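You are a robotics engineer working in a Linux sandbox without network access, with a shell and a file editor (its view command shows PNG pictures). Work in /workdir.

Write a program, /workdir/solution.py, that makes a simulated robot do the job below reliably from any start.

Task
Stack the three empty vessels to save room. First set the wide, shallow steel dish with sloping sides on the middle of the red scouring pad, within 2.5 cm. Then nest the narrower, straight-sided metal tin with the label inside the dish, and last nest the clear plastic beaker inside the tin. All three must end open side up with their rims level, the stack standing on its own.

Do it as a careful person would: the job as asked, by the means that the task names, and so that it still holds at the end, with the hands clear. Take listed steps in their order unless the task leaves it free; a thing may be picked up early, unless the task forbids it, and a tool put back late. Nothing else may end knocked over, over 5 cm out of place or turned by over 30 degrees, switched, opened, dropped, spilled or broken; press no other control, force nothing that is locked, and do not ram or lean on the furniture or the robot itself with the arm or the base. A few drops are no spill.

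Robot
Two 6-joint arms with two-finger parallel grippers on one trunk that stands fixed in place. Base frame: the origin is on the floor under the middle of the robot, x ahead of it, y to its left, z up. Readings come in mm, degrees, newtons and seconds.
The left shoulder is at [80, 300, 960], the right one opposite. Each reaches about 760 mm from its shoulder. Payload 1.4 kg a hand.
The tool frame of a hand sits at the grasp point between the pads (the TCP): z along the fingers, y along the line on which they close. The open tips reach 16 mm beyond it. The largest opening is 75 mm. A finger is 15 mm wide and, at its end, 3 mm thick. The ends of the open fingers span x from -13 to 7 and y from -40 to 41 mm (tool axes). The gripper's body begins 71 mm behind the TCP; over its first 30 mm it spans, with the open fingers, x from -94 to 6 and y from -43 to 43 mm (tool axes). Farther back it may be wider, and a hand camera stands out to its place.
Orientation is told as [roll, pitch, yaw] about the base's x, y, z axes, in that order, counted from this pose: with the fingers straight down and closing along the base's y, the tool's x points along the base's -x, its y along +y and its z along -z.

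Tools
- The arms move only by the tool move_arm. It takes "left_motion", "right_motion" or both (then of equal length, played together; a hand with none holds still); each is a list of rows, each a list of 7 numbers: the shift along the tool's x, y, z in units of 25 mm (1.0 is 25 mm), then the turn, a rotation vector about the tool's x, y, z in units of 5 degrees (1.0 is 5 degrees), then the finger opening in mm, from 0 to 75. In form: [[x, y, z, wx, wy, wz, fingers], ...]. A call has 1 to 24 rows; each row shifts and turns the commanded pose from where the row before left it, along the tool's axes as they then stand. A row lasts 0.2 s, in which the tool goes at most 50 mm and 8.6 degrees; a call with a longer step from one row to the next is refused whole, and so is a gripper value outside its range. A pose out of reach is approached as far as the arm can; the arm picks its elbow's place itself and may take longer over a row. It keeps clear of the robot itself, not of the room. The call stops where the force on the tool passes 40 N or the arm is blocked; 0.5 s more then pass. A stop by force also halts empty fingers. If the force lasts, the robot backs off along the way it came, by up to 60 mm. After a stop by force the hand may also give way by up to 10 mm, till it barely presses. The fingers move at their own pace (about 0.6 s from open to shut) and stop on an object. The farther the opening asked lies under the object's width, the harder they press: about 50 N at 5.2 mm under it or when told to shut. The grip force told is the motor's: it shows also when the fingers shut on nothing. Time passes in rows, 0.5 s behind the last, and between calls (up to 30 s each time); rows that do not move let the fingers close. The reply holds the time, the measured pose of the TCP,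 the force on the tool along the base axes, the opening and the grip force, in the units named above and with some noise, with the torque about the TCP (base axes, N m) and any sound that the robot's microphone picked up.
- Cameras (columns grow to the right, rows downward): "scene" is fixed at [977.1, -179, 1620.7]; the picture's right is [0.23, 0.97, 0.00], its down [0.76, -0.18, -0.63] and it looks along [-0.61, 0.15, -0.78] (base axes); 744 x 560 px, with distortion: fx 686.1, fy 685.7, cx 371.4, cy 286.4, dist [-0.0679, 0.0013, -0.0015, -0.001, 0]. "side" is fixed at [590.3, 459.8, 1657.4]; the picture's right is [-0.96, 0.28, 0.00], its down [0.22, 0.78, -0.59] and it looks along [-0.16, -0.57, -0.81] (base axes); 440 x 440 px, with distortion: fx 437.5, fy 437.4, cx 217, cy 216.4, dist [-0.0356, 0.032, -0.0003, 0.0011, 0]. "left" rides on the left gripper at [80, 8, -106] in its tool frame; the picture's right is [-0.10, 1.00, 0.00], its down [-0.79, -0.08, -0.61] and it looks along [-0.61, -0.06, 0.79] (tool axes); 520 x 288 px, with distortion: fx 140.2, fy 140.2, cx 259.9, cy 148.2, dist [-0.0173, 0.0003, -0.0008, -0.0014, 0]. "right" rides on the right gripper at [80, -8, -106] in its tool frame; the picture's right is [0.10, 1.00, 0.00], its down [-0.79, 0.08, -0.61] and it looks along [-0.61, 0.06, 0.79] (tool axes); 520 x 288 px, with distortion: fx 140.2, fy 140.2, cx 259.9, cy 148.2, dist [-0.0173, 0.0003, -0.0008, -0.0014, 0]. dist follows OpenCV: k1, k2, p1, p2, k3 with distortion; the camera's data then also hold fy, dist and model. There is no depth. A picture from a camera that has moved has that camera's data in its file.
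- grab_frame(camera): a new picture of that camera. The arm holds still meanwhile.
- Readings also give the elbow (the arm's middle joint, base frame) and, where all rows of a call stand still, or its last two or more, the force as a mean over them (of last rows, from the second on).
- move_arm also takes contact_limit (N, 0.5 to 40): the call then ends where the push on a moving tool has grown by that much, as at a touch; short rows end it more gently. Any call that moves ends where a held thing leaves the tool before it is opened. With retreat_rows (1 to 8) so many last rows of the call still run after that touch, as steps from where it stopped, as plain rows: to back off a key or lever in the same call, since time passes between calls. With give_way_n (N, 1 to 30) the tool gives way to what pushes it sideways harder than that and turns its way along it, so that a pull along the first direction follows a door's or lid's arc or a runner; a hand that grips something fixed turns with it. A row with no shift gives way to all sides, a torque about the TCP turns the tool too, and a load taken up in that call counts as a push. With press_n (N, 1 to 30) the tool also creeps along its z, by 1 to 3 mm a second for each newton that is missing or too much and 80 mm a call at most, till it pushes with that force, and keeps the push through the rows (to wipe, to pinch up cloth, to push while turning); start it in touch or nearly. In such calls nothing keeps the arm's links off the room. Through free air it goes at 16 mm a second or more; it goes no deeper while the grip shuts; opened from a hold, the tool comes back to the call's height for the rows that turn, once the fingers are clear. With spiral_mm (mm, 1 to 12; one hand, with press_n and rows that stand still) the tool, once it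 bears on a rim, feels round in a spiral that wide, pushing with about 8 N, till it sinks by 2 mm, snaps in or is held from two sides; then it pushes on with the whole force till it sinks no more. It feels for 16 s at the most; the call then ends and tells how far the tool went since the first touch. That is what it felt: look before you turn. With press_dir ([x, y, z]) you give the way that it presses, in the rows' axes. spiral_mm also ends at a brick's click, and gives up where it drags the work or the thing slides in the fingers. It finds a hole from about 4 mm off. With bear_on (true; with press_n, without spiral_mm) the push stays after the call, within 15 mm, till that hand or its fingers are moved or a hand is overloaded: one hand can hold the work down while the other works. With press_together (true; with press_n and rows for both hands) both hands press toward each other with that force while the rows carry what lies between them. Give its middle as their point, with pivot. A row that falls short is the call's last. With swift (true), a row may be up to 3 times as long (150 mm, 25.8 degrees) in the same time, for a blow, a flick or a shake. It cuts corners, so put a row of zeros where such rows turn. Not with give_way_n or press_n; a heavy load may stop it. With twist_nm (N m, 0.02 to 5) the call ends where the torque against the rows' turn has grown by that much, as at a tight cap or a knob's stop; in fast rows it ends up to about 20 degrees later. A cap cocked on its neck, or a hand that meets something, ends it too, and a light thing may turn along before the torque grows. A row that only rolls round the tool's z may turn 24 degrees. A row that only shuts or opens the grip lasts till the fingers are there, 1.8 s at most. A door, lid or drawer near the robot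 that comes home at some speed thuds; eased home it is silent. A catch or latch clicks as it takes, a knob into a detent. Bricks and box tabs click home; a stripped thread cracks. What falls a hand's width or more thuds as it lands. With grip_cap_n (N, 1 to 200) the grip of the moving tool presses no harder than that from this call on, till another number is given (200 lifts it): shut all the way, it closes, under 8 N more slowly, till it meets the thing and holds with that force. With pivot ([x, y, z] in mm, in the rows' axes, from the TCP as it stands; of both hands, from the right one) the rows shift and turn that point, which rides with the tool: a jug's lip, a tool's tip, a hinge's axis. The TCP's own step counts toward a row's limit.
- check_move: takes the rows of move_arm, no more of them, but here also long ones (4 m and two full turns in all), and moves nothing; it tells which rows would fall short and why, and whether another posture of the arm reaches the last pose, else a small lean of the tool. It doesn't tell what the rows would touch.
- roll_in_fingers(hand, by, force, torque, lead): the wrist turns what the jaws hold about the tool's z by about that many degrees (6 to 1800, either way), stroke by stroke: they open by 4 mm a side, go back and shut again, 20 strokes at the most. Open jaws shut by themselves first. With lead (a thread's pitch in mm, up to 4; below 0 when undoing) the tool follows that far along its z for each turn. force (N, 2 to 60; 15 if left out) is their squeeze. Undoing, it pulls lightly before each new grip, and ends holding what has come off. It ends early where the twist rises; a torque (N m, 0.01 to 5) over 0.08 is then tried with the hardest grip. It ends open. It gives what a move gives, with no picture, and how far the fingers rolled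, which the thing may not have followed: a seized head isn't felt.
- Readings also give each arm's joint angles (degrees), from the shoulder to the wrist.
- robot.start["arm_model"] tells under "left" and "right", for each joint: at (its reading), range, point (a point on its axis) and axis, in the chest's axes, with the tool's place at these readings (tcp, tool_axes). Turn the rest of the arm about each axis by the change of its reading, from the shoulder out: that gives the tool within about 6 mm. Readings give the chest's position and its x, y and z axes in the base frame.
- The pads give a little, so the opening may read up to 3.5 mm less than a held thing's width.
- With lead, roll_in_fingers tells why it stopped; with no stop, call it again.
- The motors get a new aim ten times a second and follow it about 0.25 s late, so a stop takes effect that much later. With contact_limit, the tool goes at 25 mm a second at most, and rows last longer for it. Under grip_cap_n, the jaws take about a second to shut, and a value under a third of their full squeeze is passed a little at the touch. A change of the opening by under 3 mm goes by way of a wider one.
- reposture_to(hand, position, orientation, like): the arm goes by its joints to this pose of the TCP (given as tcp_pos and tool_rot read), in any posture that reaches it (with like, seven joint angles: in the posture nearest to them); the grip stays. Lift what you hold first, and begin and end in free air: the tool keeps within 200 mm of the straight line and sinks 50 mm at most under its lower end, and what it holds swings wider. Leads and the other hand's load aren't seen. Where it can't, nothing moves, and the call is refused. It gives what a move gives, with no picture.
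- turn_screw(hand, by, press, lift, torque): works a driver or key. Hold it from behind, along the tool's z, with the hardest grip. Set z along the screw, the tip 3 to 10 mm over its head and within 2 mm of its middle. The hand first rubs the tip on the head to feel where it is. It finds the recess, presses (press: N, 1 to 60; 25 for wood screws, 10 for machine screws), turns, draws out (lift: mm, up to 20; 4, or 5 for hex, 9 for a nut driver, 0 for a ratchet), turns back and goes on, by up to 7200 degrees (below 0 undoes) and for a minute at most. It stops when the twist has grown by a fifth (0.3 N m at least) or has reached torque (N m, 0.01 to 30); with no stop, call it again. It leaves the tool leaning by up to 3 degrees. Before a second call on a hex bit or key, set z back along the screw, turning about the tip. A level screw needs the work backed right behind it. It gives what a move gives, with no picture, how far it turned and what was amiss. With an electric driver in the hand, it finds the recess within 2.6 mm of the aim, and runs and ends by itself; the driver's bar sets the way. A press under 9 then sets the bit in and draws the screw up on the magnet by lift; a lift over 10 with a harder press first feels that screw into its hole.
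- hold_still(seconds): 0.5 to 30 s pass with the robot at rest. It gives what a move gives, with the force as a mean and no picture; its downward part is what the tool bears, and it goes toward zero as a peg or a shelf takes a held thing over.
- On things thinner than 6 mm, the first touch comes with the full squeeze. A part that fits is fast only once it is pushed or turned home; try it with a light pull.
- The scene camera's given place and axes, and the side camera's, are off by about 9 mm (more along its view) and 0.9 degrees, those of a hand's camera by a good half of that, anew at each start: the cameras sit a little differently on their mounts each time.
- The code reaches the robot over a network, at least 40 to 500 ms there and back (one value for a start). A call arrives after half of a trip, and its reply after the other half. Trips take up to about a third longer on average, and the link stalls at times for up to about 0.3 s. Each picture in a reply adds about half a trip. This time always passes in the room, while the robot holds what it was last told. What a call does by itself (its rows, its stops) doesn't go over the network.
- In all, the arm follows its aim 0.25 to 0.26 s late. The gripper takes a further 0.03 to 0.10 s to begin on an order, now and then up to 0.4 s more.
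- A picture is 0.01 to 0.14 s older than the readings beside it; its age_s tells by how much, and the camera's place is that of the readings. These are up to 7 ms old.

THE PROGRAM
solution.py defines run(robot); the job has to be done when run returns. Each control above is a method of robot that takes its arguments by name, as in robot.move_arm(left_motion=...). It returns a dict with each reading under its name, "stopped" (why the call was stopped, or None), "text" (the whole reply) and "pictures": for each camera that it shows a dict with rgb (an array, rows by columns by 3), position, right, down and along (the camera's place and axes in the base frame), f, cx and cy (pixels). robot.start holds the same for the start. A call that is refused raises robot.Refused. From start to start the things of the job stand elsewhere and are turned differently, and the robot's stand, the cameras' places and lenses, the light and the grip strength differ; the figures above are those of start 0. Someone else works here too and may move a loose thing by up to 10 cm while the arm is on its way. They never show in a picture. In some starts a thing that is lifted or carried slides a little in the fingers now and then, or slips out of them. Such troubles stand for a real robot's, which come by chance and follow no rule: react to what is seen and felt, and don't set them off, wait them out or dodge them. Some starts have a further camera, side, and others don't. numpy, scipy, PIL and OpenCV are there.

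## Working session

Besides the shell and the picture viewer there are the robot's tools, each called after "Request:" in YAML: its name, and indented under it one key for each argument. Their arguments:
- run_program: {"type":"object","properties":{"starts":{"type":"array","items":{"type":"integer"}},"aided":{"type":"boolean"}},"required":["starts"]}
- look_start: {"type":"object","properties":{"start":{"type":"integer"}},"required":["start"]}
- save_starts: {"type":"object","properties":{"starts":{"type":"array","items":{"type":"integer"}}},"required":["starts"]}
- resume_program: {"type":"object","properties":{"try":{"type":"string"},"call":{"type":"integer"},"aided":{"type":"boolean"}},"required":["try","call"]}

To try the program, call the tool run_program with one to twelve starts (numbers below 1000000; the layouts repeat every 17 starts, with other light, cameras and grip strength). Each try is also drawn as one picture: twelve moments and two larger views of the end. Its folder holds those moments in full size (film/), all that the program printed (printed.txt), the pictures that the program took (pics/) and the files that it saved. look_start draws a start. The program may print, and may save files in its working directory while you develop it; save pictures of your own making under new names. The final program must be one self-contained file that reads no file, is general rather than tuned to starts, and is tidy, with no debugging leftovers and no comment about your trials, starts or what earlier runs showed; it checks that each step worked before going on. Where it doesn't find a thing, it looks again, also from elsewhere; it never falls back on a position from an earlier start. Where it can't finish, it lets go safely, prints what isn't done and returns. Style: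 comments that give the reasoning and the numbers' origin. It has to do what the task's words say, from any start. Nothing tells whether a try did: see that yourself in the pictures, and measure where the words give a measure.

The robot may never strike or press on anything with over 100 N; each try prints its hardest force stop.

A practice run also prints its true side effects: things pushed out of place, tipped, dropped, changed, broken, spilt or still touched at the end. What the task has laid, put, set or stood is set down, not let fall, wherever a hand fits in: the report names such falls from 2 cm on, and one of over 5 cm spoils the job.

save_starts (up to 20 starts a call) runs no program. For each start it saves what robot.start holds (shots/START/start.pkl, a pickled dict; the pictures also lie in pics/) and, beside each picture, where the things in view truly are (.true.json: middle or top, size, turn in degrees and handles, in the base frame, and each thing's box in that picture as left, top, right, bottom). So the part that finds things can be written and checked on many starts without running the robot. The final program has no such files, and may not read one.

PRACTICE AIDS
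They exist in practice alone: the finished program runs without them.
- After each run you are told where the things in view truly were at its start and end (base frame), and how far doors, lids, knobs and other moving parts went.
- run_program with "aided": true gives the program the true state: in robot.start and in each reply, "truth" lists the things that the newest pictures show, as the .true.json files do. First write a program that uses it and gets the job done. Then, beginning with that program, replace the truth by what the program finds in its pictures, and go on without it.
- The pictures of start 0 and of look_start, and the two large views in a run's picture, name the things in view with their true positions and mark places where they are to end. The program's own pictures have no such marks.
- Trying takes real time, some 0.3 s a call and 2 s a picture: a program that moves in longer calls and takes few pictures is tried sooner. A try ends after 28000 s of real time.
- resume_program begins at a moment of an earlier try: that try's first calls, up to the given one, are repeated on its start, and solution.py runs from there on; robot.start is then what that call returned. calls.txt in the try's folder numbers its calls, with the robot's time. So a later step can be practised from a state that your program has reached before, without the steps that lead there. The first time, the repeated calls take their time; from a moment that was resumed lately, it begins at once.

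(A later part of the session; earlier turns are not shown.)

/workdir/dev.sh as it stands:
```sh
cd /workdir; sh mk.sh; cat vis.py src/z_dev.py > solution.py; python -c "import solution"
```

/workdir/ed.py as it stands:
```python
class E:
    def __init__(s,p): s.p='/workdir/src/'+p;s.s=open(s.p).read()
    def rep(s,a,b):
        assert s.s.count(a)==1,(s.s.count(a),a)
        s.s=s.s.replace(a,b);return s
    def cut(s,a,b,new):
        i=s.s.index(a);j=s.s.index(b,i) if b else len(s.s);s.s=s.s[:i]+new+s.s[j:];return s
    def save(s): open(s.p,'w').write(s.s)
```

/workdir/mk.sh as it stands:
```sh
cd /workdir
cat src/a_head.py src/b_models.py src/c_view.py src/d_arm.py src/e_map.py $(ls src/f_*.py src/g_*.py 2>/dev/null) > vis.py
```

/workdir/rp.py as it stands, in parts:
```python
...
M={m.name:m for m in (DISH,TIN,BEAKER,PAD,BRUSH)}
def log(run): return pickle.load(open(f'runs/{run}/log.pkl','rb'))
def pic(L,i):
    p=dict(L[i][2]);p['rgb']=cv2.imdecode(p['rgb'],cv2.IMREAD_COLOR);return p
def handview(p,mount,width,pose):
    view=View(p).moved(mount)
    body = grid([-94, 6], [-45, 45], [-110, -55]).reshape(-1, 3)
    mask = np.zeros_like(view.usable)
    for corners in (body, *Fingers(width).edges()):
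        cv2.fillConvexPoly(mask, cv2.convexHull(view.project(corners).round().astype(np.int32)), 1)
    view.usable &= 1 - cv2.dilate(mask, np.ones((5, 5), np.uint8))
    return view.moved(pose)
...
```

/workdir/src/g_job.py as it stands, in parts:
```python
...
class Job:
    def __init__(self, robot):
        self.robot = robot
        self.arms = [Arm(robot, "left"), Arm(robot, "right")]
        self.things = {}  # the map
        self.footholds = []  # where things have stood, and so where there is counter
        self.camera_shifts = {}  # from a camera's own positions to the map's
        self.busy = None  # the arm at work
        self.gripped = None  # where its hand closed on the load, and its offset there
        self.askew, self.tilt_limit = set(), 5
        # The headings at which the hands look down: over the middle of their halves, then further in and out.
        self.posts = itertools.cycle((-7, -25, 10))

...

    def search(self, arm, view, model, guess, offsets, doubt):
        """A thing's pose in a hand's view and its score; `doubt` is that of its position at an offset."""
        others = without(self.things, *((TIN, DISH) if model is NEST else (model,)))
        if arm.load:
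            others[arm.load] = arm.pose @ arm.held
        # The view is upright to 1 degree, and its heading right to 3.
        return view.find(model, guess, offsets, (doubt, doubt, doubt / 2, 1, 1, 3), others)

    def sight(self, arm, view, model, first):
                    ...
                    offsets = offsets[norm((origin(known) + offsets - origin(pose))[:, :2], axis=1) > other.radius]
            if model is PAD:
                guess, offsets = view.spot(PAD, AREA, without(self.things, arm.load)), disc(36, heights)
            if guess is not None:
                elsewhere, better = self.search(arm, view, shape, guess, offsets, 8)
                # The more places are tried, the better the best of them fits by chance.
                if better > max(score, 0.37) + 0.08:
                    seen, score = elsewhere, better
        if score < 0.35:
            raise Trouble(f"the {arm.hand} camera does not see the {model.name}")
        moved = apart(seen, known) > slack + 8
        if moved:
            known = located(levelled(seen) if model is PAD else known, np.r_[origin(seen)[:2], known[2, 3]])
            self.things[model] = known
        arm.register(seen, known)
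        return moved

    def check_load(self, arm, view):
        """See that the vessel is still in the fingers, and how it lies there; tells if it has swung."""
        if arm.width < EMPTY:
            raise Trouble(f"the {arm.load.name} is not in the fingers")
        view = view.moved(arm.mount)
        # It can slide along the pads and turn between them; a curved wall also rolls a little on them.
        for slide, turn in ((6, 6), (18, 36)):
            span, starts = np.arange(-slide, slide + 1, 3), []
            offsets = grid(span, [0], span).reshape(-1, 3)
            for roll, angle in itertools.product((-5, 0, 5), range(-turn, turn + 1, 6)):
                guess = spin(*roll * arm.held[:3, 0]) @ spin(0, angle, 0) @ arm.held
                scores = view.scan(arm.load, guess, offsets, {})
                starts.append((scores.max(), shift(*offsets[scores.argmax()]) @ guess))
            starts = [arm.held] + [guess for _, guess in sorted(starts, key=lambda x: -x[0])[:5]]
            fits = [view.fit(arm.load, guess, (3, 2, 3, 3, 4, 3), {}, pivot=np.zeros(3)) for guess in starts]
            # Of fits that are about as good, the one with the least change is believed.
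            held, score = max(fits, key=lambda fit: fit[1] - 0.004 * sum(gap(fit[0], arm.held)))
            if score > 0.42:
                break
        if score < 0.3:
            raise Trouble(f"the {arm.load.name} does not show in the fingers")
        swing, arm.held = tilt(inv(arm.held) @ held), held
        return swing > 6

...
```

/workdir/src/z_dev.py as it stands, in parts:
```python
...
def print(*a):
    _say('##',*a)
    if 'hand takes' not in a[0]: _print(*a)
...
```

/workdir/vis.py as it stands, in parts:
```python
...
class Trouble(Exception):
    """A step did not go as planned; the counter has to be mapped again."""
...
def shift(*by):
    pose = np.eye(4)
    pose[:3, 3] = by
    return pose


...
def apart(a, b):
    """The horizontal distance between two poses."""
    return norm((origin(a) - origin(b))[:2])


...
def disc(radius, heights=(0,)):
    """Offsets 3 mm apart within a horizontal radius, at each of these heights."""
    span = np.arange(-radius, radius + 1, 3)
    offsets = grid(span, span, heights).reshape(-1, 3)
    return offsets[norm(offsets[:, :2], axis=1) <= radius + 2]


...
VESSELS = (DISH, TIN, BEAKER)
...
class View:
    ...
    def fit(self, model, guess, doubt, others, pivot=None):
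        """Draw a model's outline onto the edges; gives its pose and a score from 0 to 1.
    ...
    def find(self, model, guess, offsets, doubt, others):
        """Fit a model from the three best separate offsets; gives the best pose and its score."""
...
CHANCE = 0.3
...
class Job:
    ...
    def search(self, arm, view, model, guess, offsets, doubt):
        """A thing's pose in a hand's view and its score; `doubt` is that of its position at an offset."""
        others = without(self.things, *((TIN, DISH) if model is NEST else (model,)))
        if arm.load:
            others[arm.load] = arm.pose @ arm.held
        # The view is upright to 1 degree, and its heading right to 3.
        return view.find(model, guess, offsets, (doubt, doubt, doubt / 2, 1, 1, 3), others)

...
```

View /workdir/pics/b1.png

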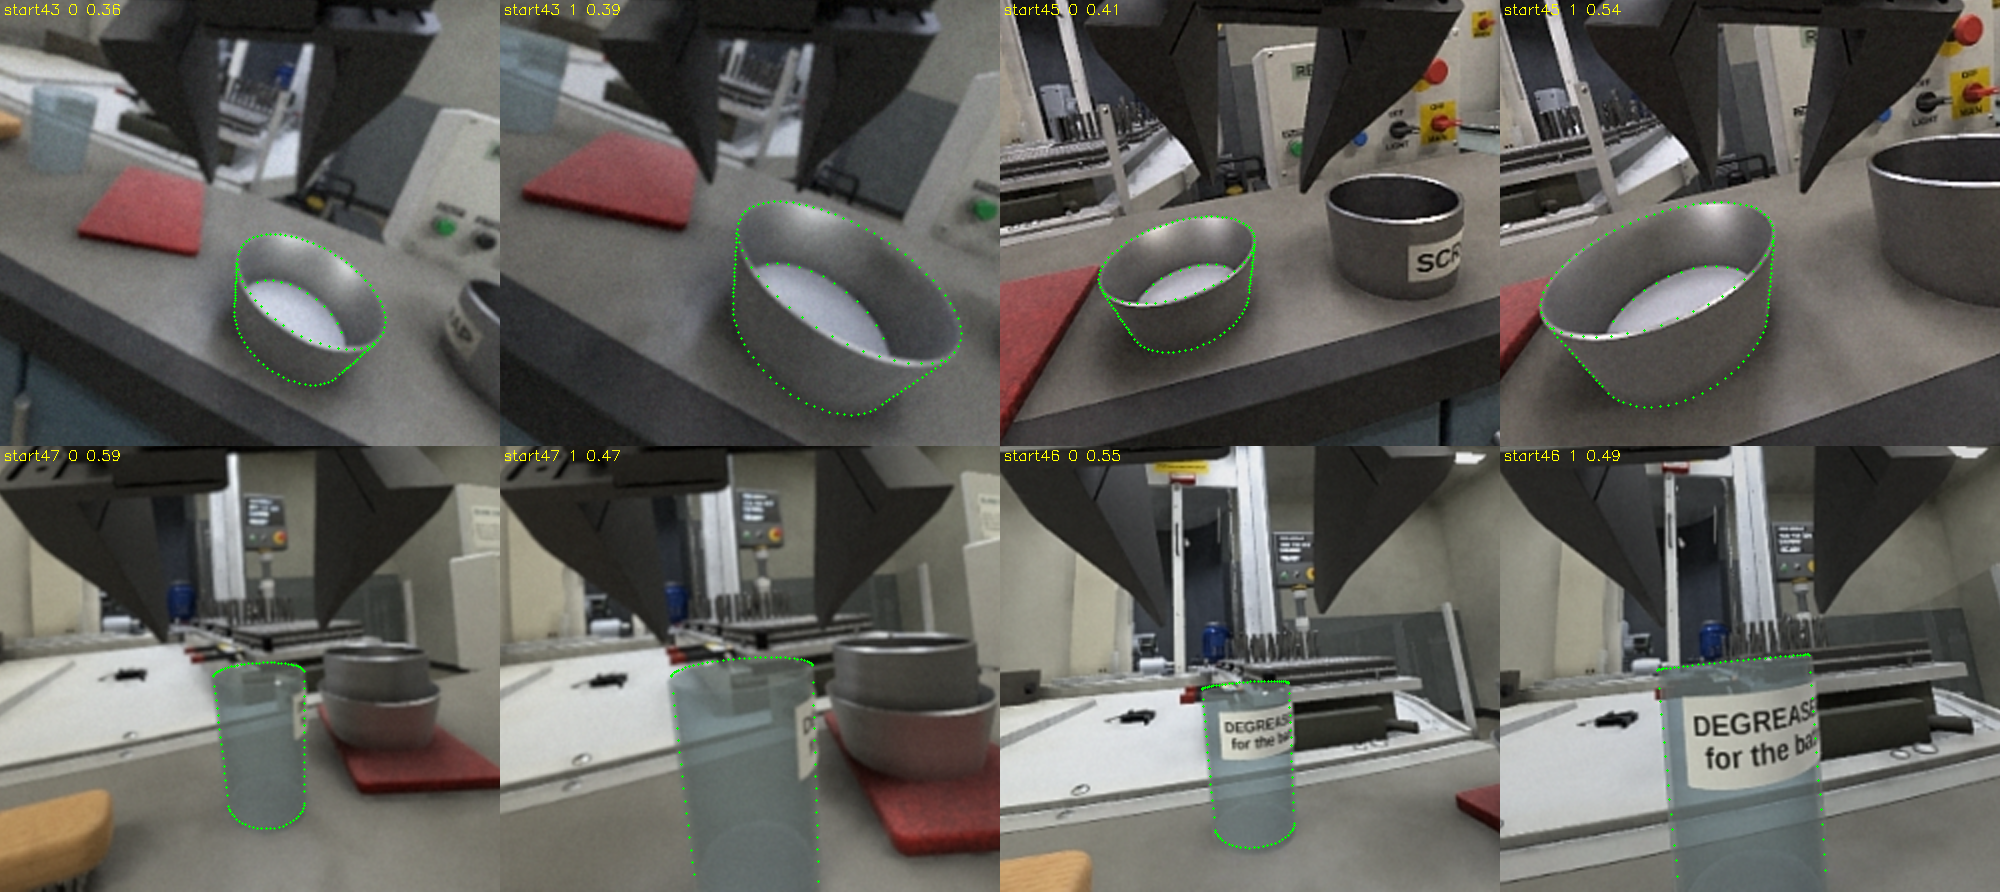

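```bash
cd /workdir && export OMP_NUM_THREADS=1 && cat > t_fs.py <<'EOF'
from rp import *
import sys,os
from multiprocessing import Pool
def one(run):
    L=log(run);out=[]
    for e in L:
        if e[0]!='sight': continue
        _,pi,hand,name,first,vp,ap,mount,width,things,load,held,T=e
        if load: continue
        p=pic(L,pi);v=handview(p,mount,width,vp);others={M[k]:x for k,x in things.items() if k not in(name,load)}
        hs=range(-24,25,8) if first else (-8,0,8)
        P,sc=v.find(M[name],things[name],disc(36 if first else 12,hs),(8,8,4,1,1,3),others)
        fs=[]
        if first:
          for a in range(0,360,90):
            for r in (60,95):
                g=shift(r*np.cos(np.radians(a)),r*np.sin(np.radians(a)),0)@P
                if any(apart(g,x)<m.radius+M[name].radius for m,x in others.items() if m in VESSELS): continue
                Q,s=v.find(M[name],g,disc(36,hs),(8,8,4,1,1,3),others)
                if apart(Q,P)>20: fs.append(s)
        out.append((name,first,sc,fs))
    return out
runs=[os.path.basename(d) for d in glob.glob('runs/01[23]_*')]
R=sum(Pool(2).map(one,runs),[])
for n in ('dish','tin','beaker'):
    for f in (True,False):
        s=np.array([r[2] for r in R if r[0]==n and r[1]==f]);fs=np.array(sum([r[3] for r in R if r[0]==n and r[1]==f],[]) or [0])
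        print(n,f,np.sort(s).round(2)[:6],'false',np.percentile(fs,[50,80,90,95,100]).round(2))
EOF
time python t_fs.py
```

```text
dish True [0.36 0.4  0.46 0.46 0.49 0.5 ] false [0.19 0.24 0.27 0.32 0.35]
dish False [0.18 0.4  0.47 0.52 0.53 0.54] false [0. 0. 0. 0. 0.]
tin True [0.66 0.68 0.69 0.69 0.7  0.7 ] false [0.21 0.28 0.34 0.37 0.48]
tin False [0.11 0.54 0.56 0.56 0.57 0.6 ] false [0. 0. 0. 0. 0.]
beaker True [0.51 0.54 0.59 0.61 0.63 0.65] false [0.22 0.34 0.41 0.47 0.5 ]
beaker False [0.45 0.48 0.49 0.51 0.52 0.54] false [0. 0. 0. 0. 0.]
real	0m51.335s
user	1m28.154s
sys	0m9.647s
```

```bash
cd /workdir && for v in dish tin beaker; do echo $v $(grep -h " load 0" runs/01[23]_*/dev.txt | grep " $v\[" | awk '{print $3}' | sort | head -12 | tr '\n' ' '); done; grep -h "NO PLUMB" runs/01[0-3]_*/dev.txt | wc -l;  grep -h " mount " runs/01[23]_*/dev.txt | awk '{print $4}' | sort | head -8 | tr '\n' ' '
```

```text
dish 0.53 0.53 0.54 0.56 0.58 0.59 0.61 0.61 0.61 0.61 0.61 0.62
tin 0.35 0.40 0.41 0.42 0.43 0.48 0.49 0.49 0.50 0.50 0.50 0.50
beaker 0.43 0.49 0.50 0.50 0.50 0.50 0.50 0.52 0.52 0.54 0.55 0.56
0
0.67 0.73 0.74 0.77 0.79 0.79 0.79 0.79 
```

```bash
cd /workdir && grep -l "not in the fingers" runs/*/dev.txt runs/*/printed.txt 2>/dev/null; for f in $(grep -l "not in the fingers" runs/*/dev.txt); do echo $f; grep -B4 -A2 "not in the fingers" $f | cut -c1-200; done; echo; grep -h " load " runs/0{09,10,11,12,13}_*/dev.txt | grep -v "load rel" | awk '{print}' | python -c "
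import sys,re
for l in sys.stdin:
    m=re.search(r'd \[(.*?)\] \[(.*?)\]',l)
    if m:
        a=[float(x) for x in m[1].split()];b=[float(x) for x in m[2].split()]
        if max(map(abs,a))>5 or max(map(abs,b))>6: print(l.strip())
"
```

```text
runs/010_start14/dev.txt
runs/010_start14/printed.txt
runs/010_start14/dev.txt
  81.1 ## The right hand takes the tin to the dish.
  83.0   settle n1 [-0.9 -0.1 -1.3] 0.4 st408
  85.0   settle n0 [-0.6  0.  -0.7] 0.2 st401
  86.5   fingers 0 -> 5.5 moved [2.  0.5 1.8] dish[570, 66, 809, 850] t0 tin[642, -332, 799, 859] t2 beaker[479, 238, 800, 885] t0
  88.3 ## Trouble: the tin is not in the fingers.
  89.3 STOPPED stopped in row 1 (right hand): the held thing left the tool; the commanded pose is now the measured one
  89.3 ## Trouble: the right arm was stopped: stopped in row 1 (right hand): the held thing left the tool; the commanded pose is now the measured one.

94.3  load 0.57 w 4.3 d [-0.1 -0.1  2.8] [ 1.2 -6.6  0.2] tin[612, -92, 870, 937] t6
103.0  load 0.52 w 4.3 d [ 0.7 -0.2  5.4] [0.4 4.8 1.5] tin[604, -85, 863, 919] t0
104.9  load 0.54 w 4.3 d [-0.4  0.3 -5.4] [-0.7 -5.3 -1.6] tin[602, -87, 864, 928] t5
132.8  load 0.53 w 4.2 d [1.9 1.5 5.2] [ 0.3  3.9 -2.6] tin[613, 8, 862, 944] t13
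188.5  load 0.31 w 1.7 d [12.5 -0.2  5. ] [-0.8  5.5  0.4] tin[646, 46, 847, 915] t9
191.9  load 0.36 w 1.7 d [-2.6  0.8  7.4] [  2.1 -20.7   2.5] tin[653, 40, 862, 944] t13
166.4  load 0.59 w 4.3 d [2.8 0.2 5.6] [-0.  -2.3 -0.9] tin[601, 200, 872, 930] t2
38.1  load 0.67 w 4.3 d [-5.3 -0.8  4.4] [-2.5  1.2 -0.2] dish[526, -228, 826, 872] t2
79.9  load 0.66 w 4.3 d [-5.1  1.7  2.2] [ 2.  -0.1  0.7] tin[517, -378, 824, 880] t1
114.7  load 0.67 w 5.5 d [-5.1  1.9  3.4] [-1.4 -1.8  2.3] tin[642, -322, 817, 877] t2
162.2  load 0.80 w 59.1 d [-1.5  0.4  5.7] [-0.4  4.3  0.3] beaker[499, -10, 826, 912] t0
165.7  load 0.62 w 59.1 d [-2.4 -0.4  6.1] [ 0.2  4.5 -0.1] beaker[526, -70, 909, 995] t1
155.4  load 0.56 w 59.0 d [ 6.   0.2 -4.4] [ 0.6 -3.9 -0.4] beaker[647, 224, 827, 913] t0
44.0  load 0.76 w 4.7 d [-5.3  1.   0.9] [1.  1.  0.7] dish[522, -24, 821, 864] t1
882.3  load 0.73 w 4.2 d [-5.7 -1.9  2.2] [ 0.5  0.  -0.3] dish[526, -100, 823, 865] t1
42.1  load 0.63 w 3.3 d [-4.3  1.6  5.3] [ 0.7 -0.4 -0.3] dish[671, -269, 822, 865] t1
290.1  load 0.66 w 4.5 d [-1.9  1.   5.1] [0.9 1.8 0. ] dish[623, -255, 822, 867] t2
414.6  load 0.65 w 4.6 d [-3.8  1.1  5.3] [ 1.4  0.7 -2.2] dish[629, -76, 829, 876] t3
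96.5  load 0.61 w 4.7 d [-6.1  0.9  5.8] [-0.2  0.  -0. ] dish[621, 204, 830, 874] t1
196.8  load 0.58 w 4.5 d [-5.4  0.8  5.6] [ 0.7  1.5 -2.4] dish[614, 203, 830, 877] t3
322.3  load 0.65 w 4.5 d [-3.8 -1.5  7.6] [-0.1  2.5  0.2] dish[666, 350, 820, 865] t2
673.9  load 0.54 w 59.9 d [0.8 0.7 7. ] [ 0.8  0.5 -0.9] beaker[607, 181, 904, 990] t1
853.5  load 0.60 w 59.2 d [-3.2 -0.8  5.7] [-0.6  5.8  0.8] beaker[501, 106, 910, 996] t1
862.1  load 0.58 w 59.2 d [-2.6 -0.6  5.3] [-0.2  6.1  0.3] beaker[600, 185, 893, 980] t2
99.3  load 0.58 w 5.1 d [-5.2 -2.9 -1.5] [-0.1 -1.3 -1.3] tin[555, -307, 823, 879] t1
160.6  load 0.61 w 59.4 d [ 5.7  1.2 -6.3] [ 1.6 -2.9 -1.7] beaker[649, 225, 825, 911] t0
239.7  load 0.68 w 4.2 d [-2.4  0.8  5.3] [0.4 0.7 0.3] dish[636, 237, 828, 873] t2
394.4  load 0.53 w 58.2 d [ 4.  -1.1 -4.6] [-0.2 -7.  -0.1] beaker[552, 305, 902, 997] t7
47.2  load 0.70 w 4.0 d [-3.9  1.1  6.3] [-0.2 -1.1  0.4] dish[584, -137, 822, 866] t1
96.2  load 0.64 w 5.0 d [-5.3 -2.3  1.6] [-0.7  0.3 -0.6] tin[555, -306, 823, 879] t1
154.1  load 0.44 w 59.0 d [ 6.3 -0.7 -6.1] [-0.2 -3.5 -0.1] beaker[646, 221, 823, 910] t1
345.2  load 0.44 w 58.3 d [ 7.7 -0.  -1. ] [-0.2 -4.9  0.1] beaker[660, 224, 814, 906] t5
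356.9  load 0.57 w 57.6 d [-2.3  1.2 -6.3] [ 0.5 -2.   0.1] beaker[537, 77, 900, 998] t9
97.6  load 0.61 w 5.1 d [-2.5  1.7  6.8] [-2.6 -0.1  0.8] tin[656, -223, 815, 873] t2
166.5  load 0.57 w 59.7 d [ 0.3 -0.5  5.2] [0.1 5.2 0.1] beaker[546, 177, 828, 913] t0
169.3  load 0.56 w 59.7 d [-1.6 -0.8  6. ] [-0.2  4.6  0.6] beaker[573, 169, 909, 994] t0
174.1  load 0.60 w 59.7 d [-1.9 -1.2  5.9] [-0.9  5.7  1.1] beaker[615, 65, 891, 977] t0
109.6  load 0.59 w 5.0 d [-5.9  1.1  4.9] [ 0.4 -1.4  0.3] tin[559, -302, 824, 881] t1
106.5  load 0.35 w 5.4 d [14.2  0.3 15.9] [ 2.9  8.8 -2.5] tin[672, -33, 863, 923] t2
161.8  load 0.63 w 59.8 d [-1.7  0.4  5.4] [-0.3  6.2  0.2] beaker[585, 33, 825, 911] t0
165.2  load 0.56 w 59.8 d [-2.5  0.9  6.1] [ 0.4  4.6 -0.9] beaker[480, -46, 907, 995] t2
169.1  load 0.70 w 58.6 d [ 2.8 -0.1 -5.2] [ 0.   1.2 -0. ] beaker[608, 36, 825, 911] t0
172.7  load 0.65 w 58.6 d [-1.6 -0.8  5.6] [-0.2  4.1  0.4] beaker[509, 28, 905, 991] t1
179.9  load 0.71 w 58.6 d [-1.5 -1.3  5.2] [-0.6  4.6  1. ] beaker[504, -88, 894, 981] t2
47.0  load 0.62 w 4.5 d [-5.1  1.4  2.7] [3.  2.  0.8] dish[615, -292, 822, 868] t2
90.4  load 0.56 w 5.8 d [-2.7 -2.1  5.1] [-1.  -2.6  1.6] tin[705, -441, 814, 872] t1
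```

```bash
cd /workdir && cat > e1.py <<'EOF'
from ed import E
e=E('g_job.py')
e.rep("""        self.askew, self.tilt_limit = set(), 5
""","""        self.askew, self.tilt_limit = set(), 5
        self.lenience = 0.0
""")
e.rep("""    def search(self, arm, view, model, guess, offsets, doubt):
""","""    def insist(self, score, least, complaint):
        \"\"\"Refuse a poor fit. A dull picture never gives a good one, so each refusal lowers the bar a little.\"\"\"
        if score < least - self.lenience:
            self.lenience = min(self.lenience + 0.04, 0.1)
            raise Trouble(complaint)

    def search(self, arm, view, model, guess, offsets, doubt):
""")
e.rep("""        if score < 0.35:
            raise Trouble(f"the {arm.hand} camera does not see the {model.name}")
""","""        self.insist(score, CHANCE + 0.04, f"the {arm.hand} camera does not see the {model.name}")
""")
e.rep("""        if score < 0.3:
            raise Trouble(f"the {arm.load.name} does not show in the fingers")
""","""        self.insist(score, CHANCE, f"the {arm.load.name} does not show in the fingers")
""")
e.save()
EOF
python e1.py && sh dev.sh
```

```text
(no output)
```

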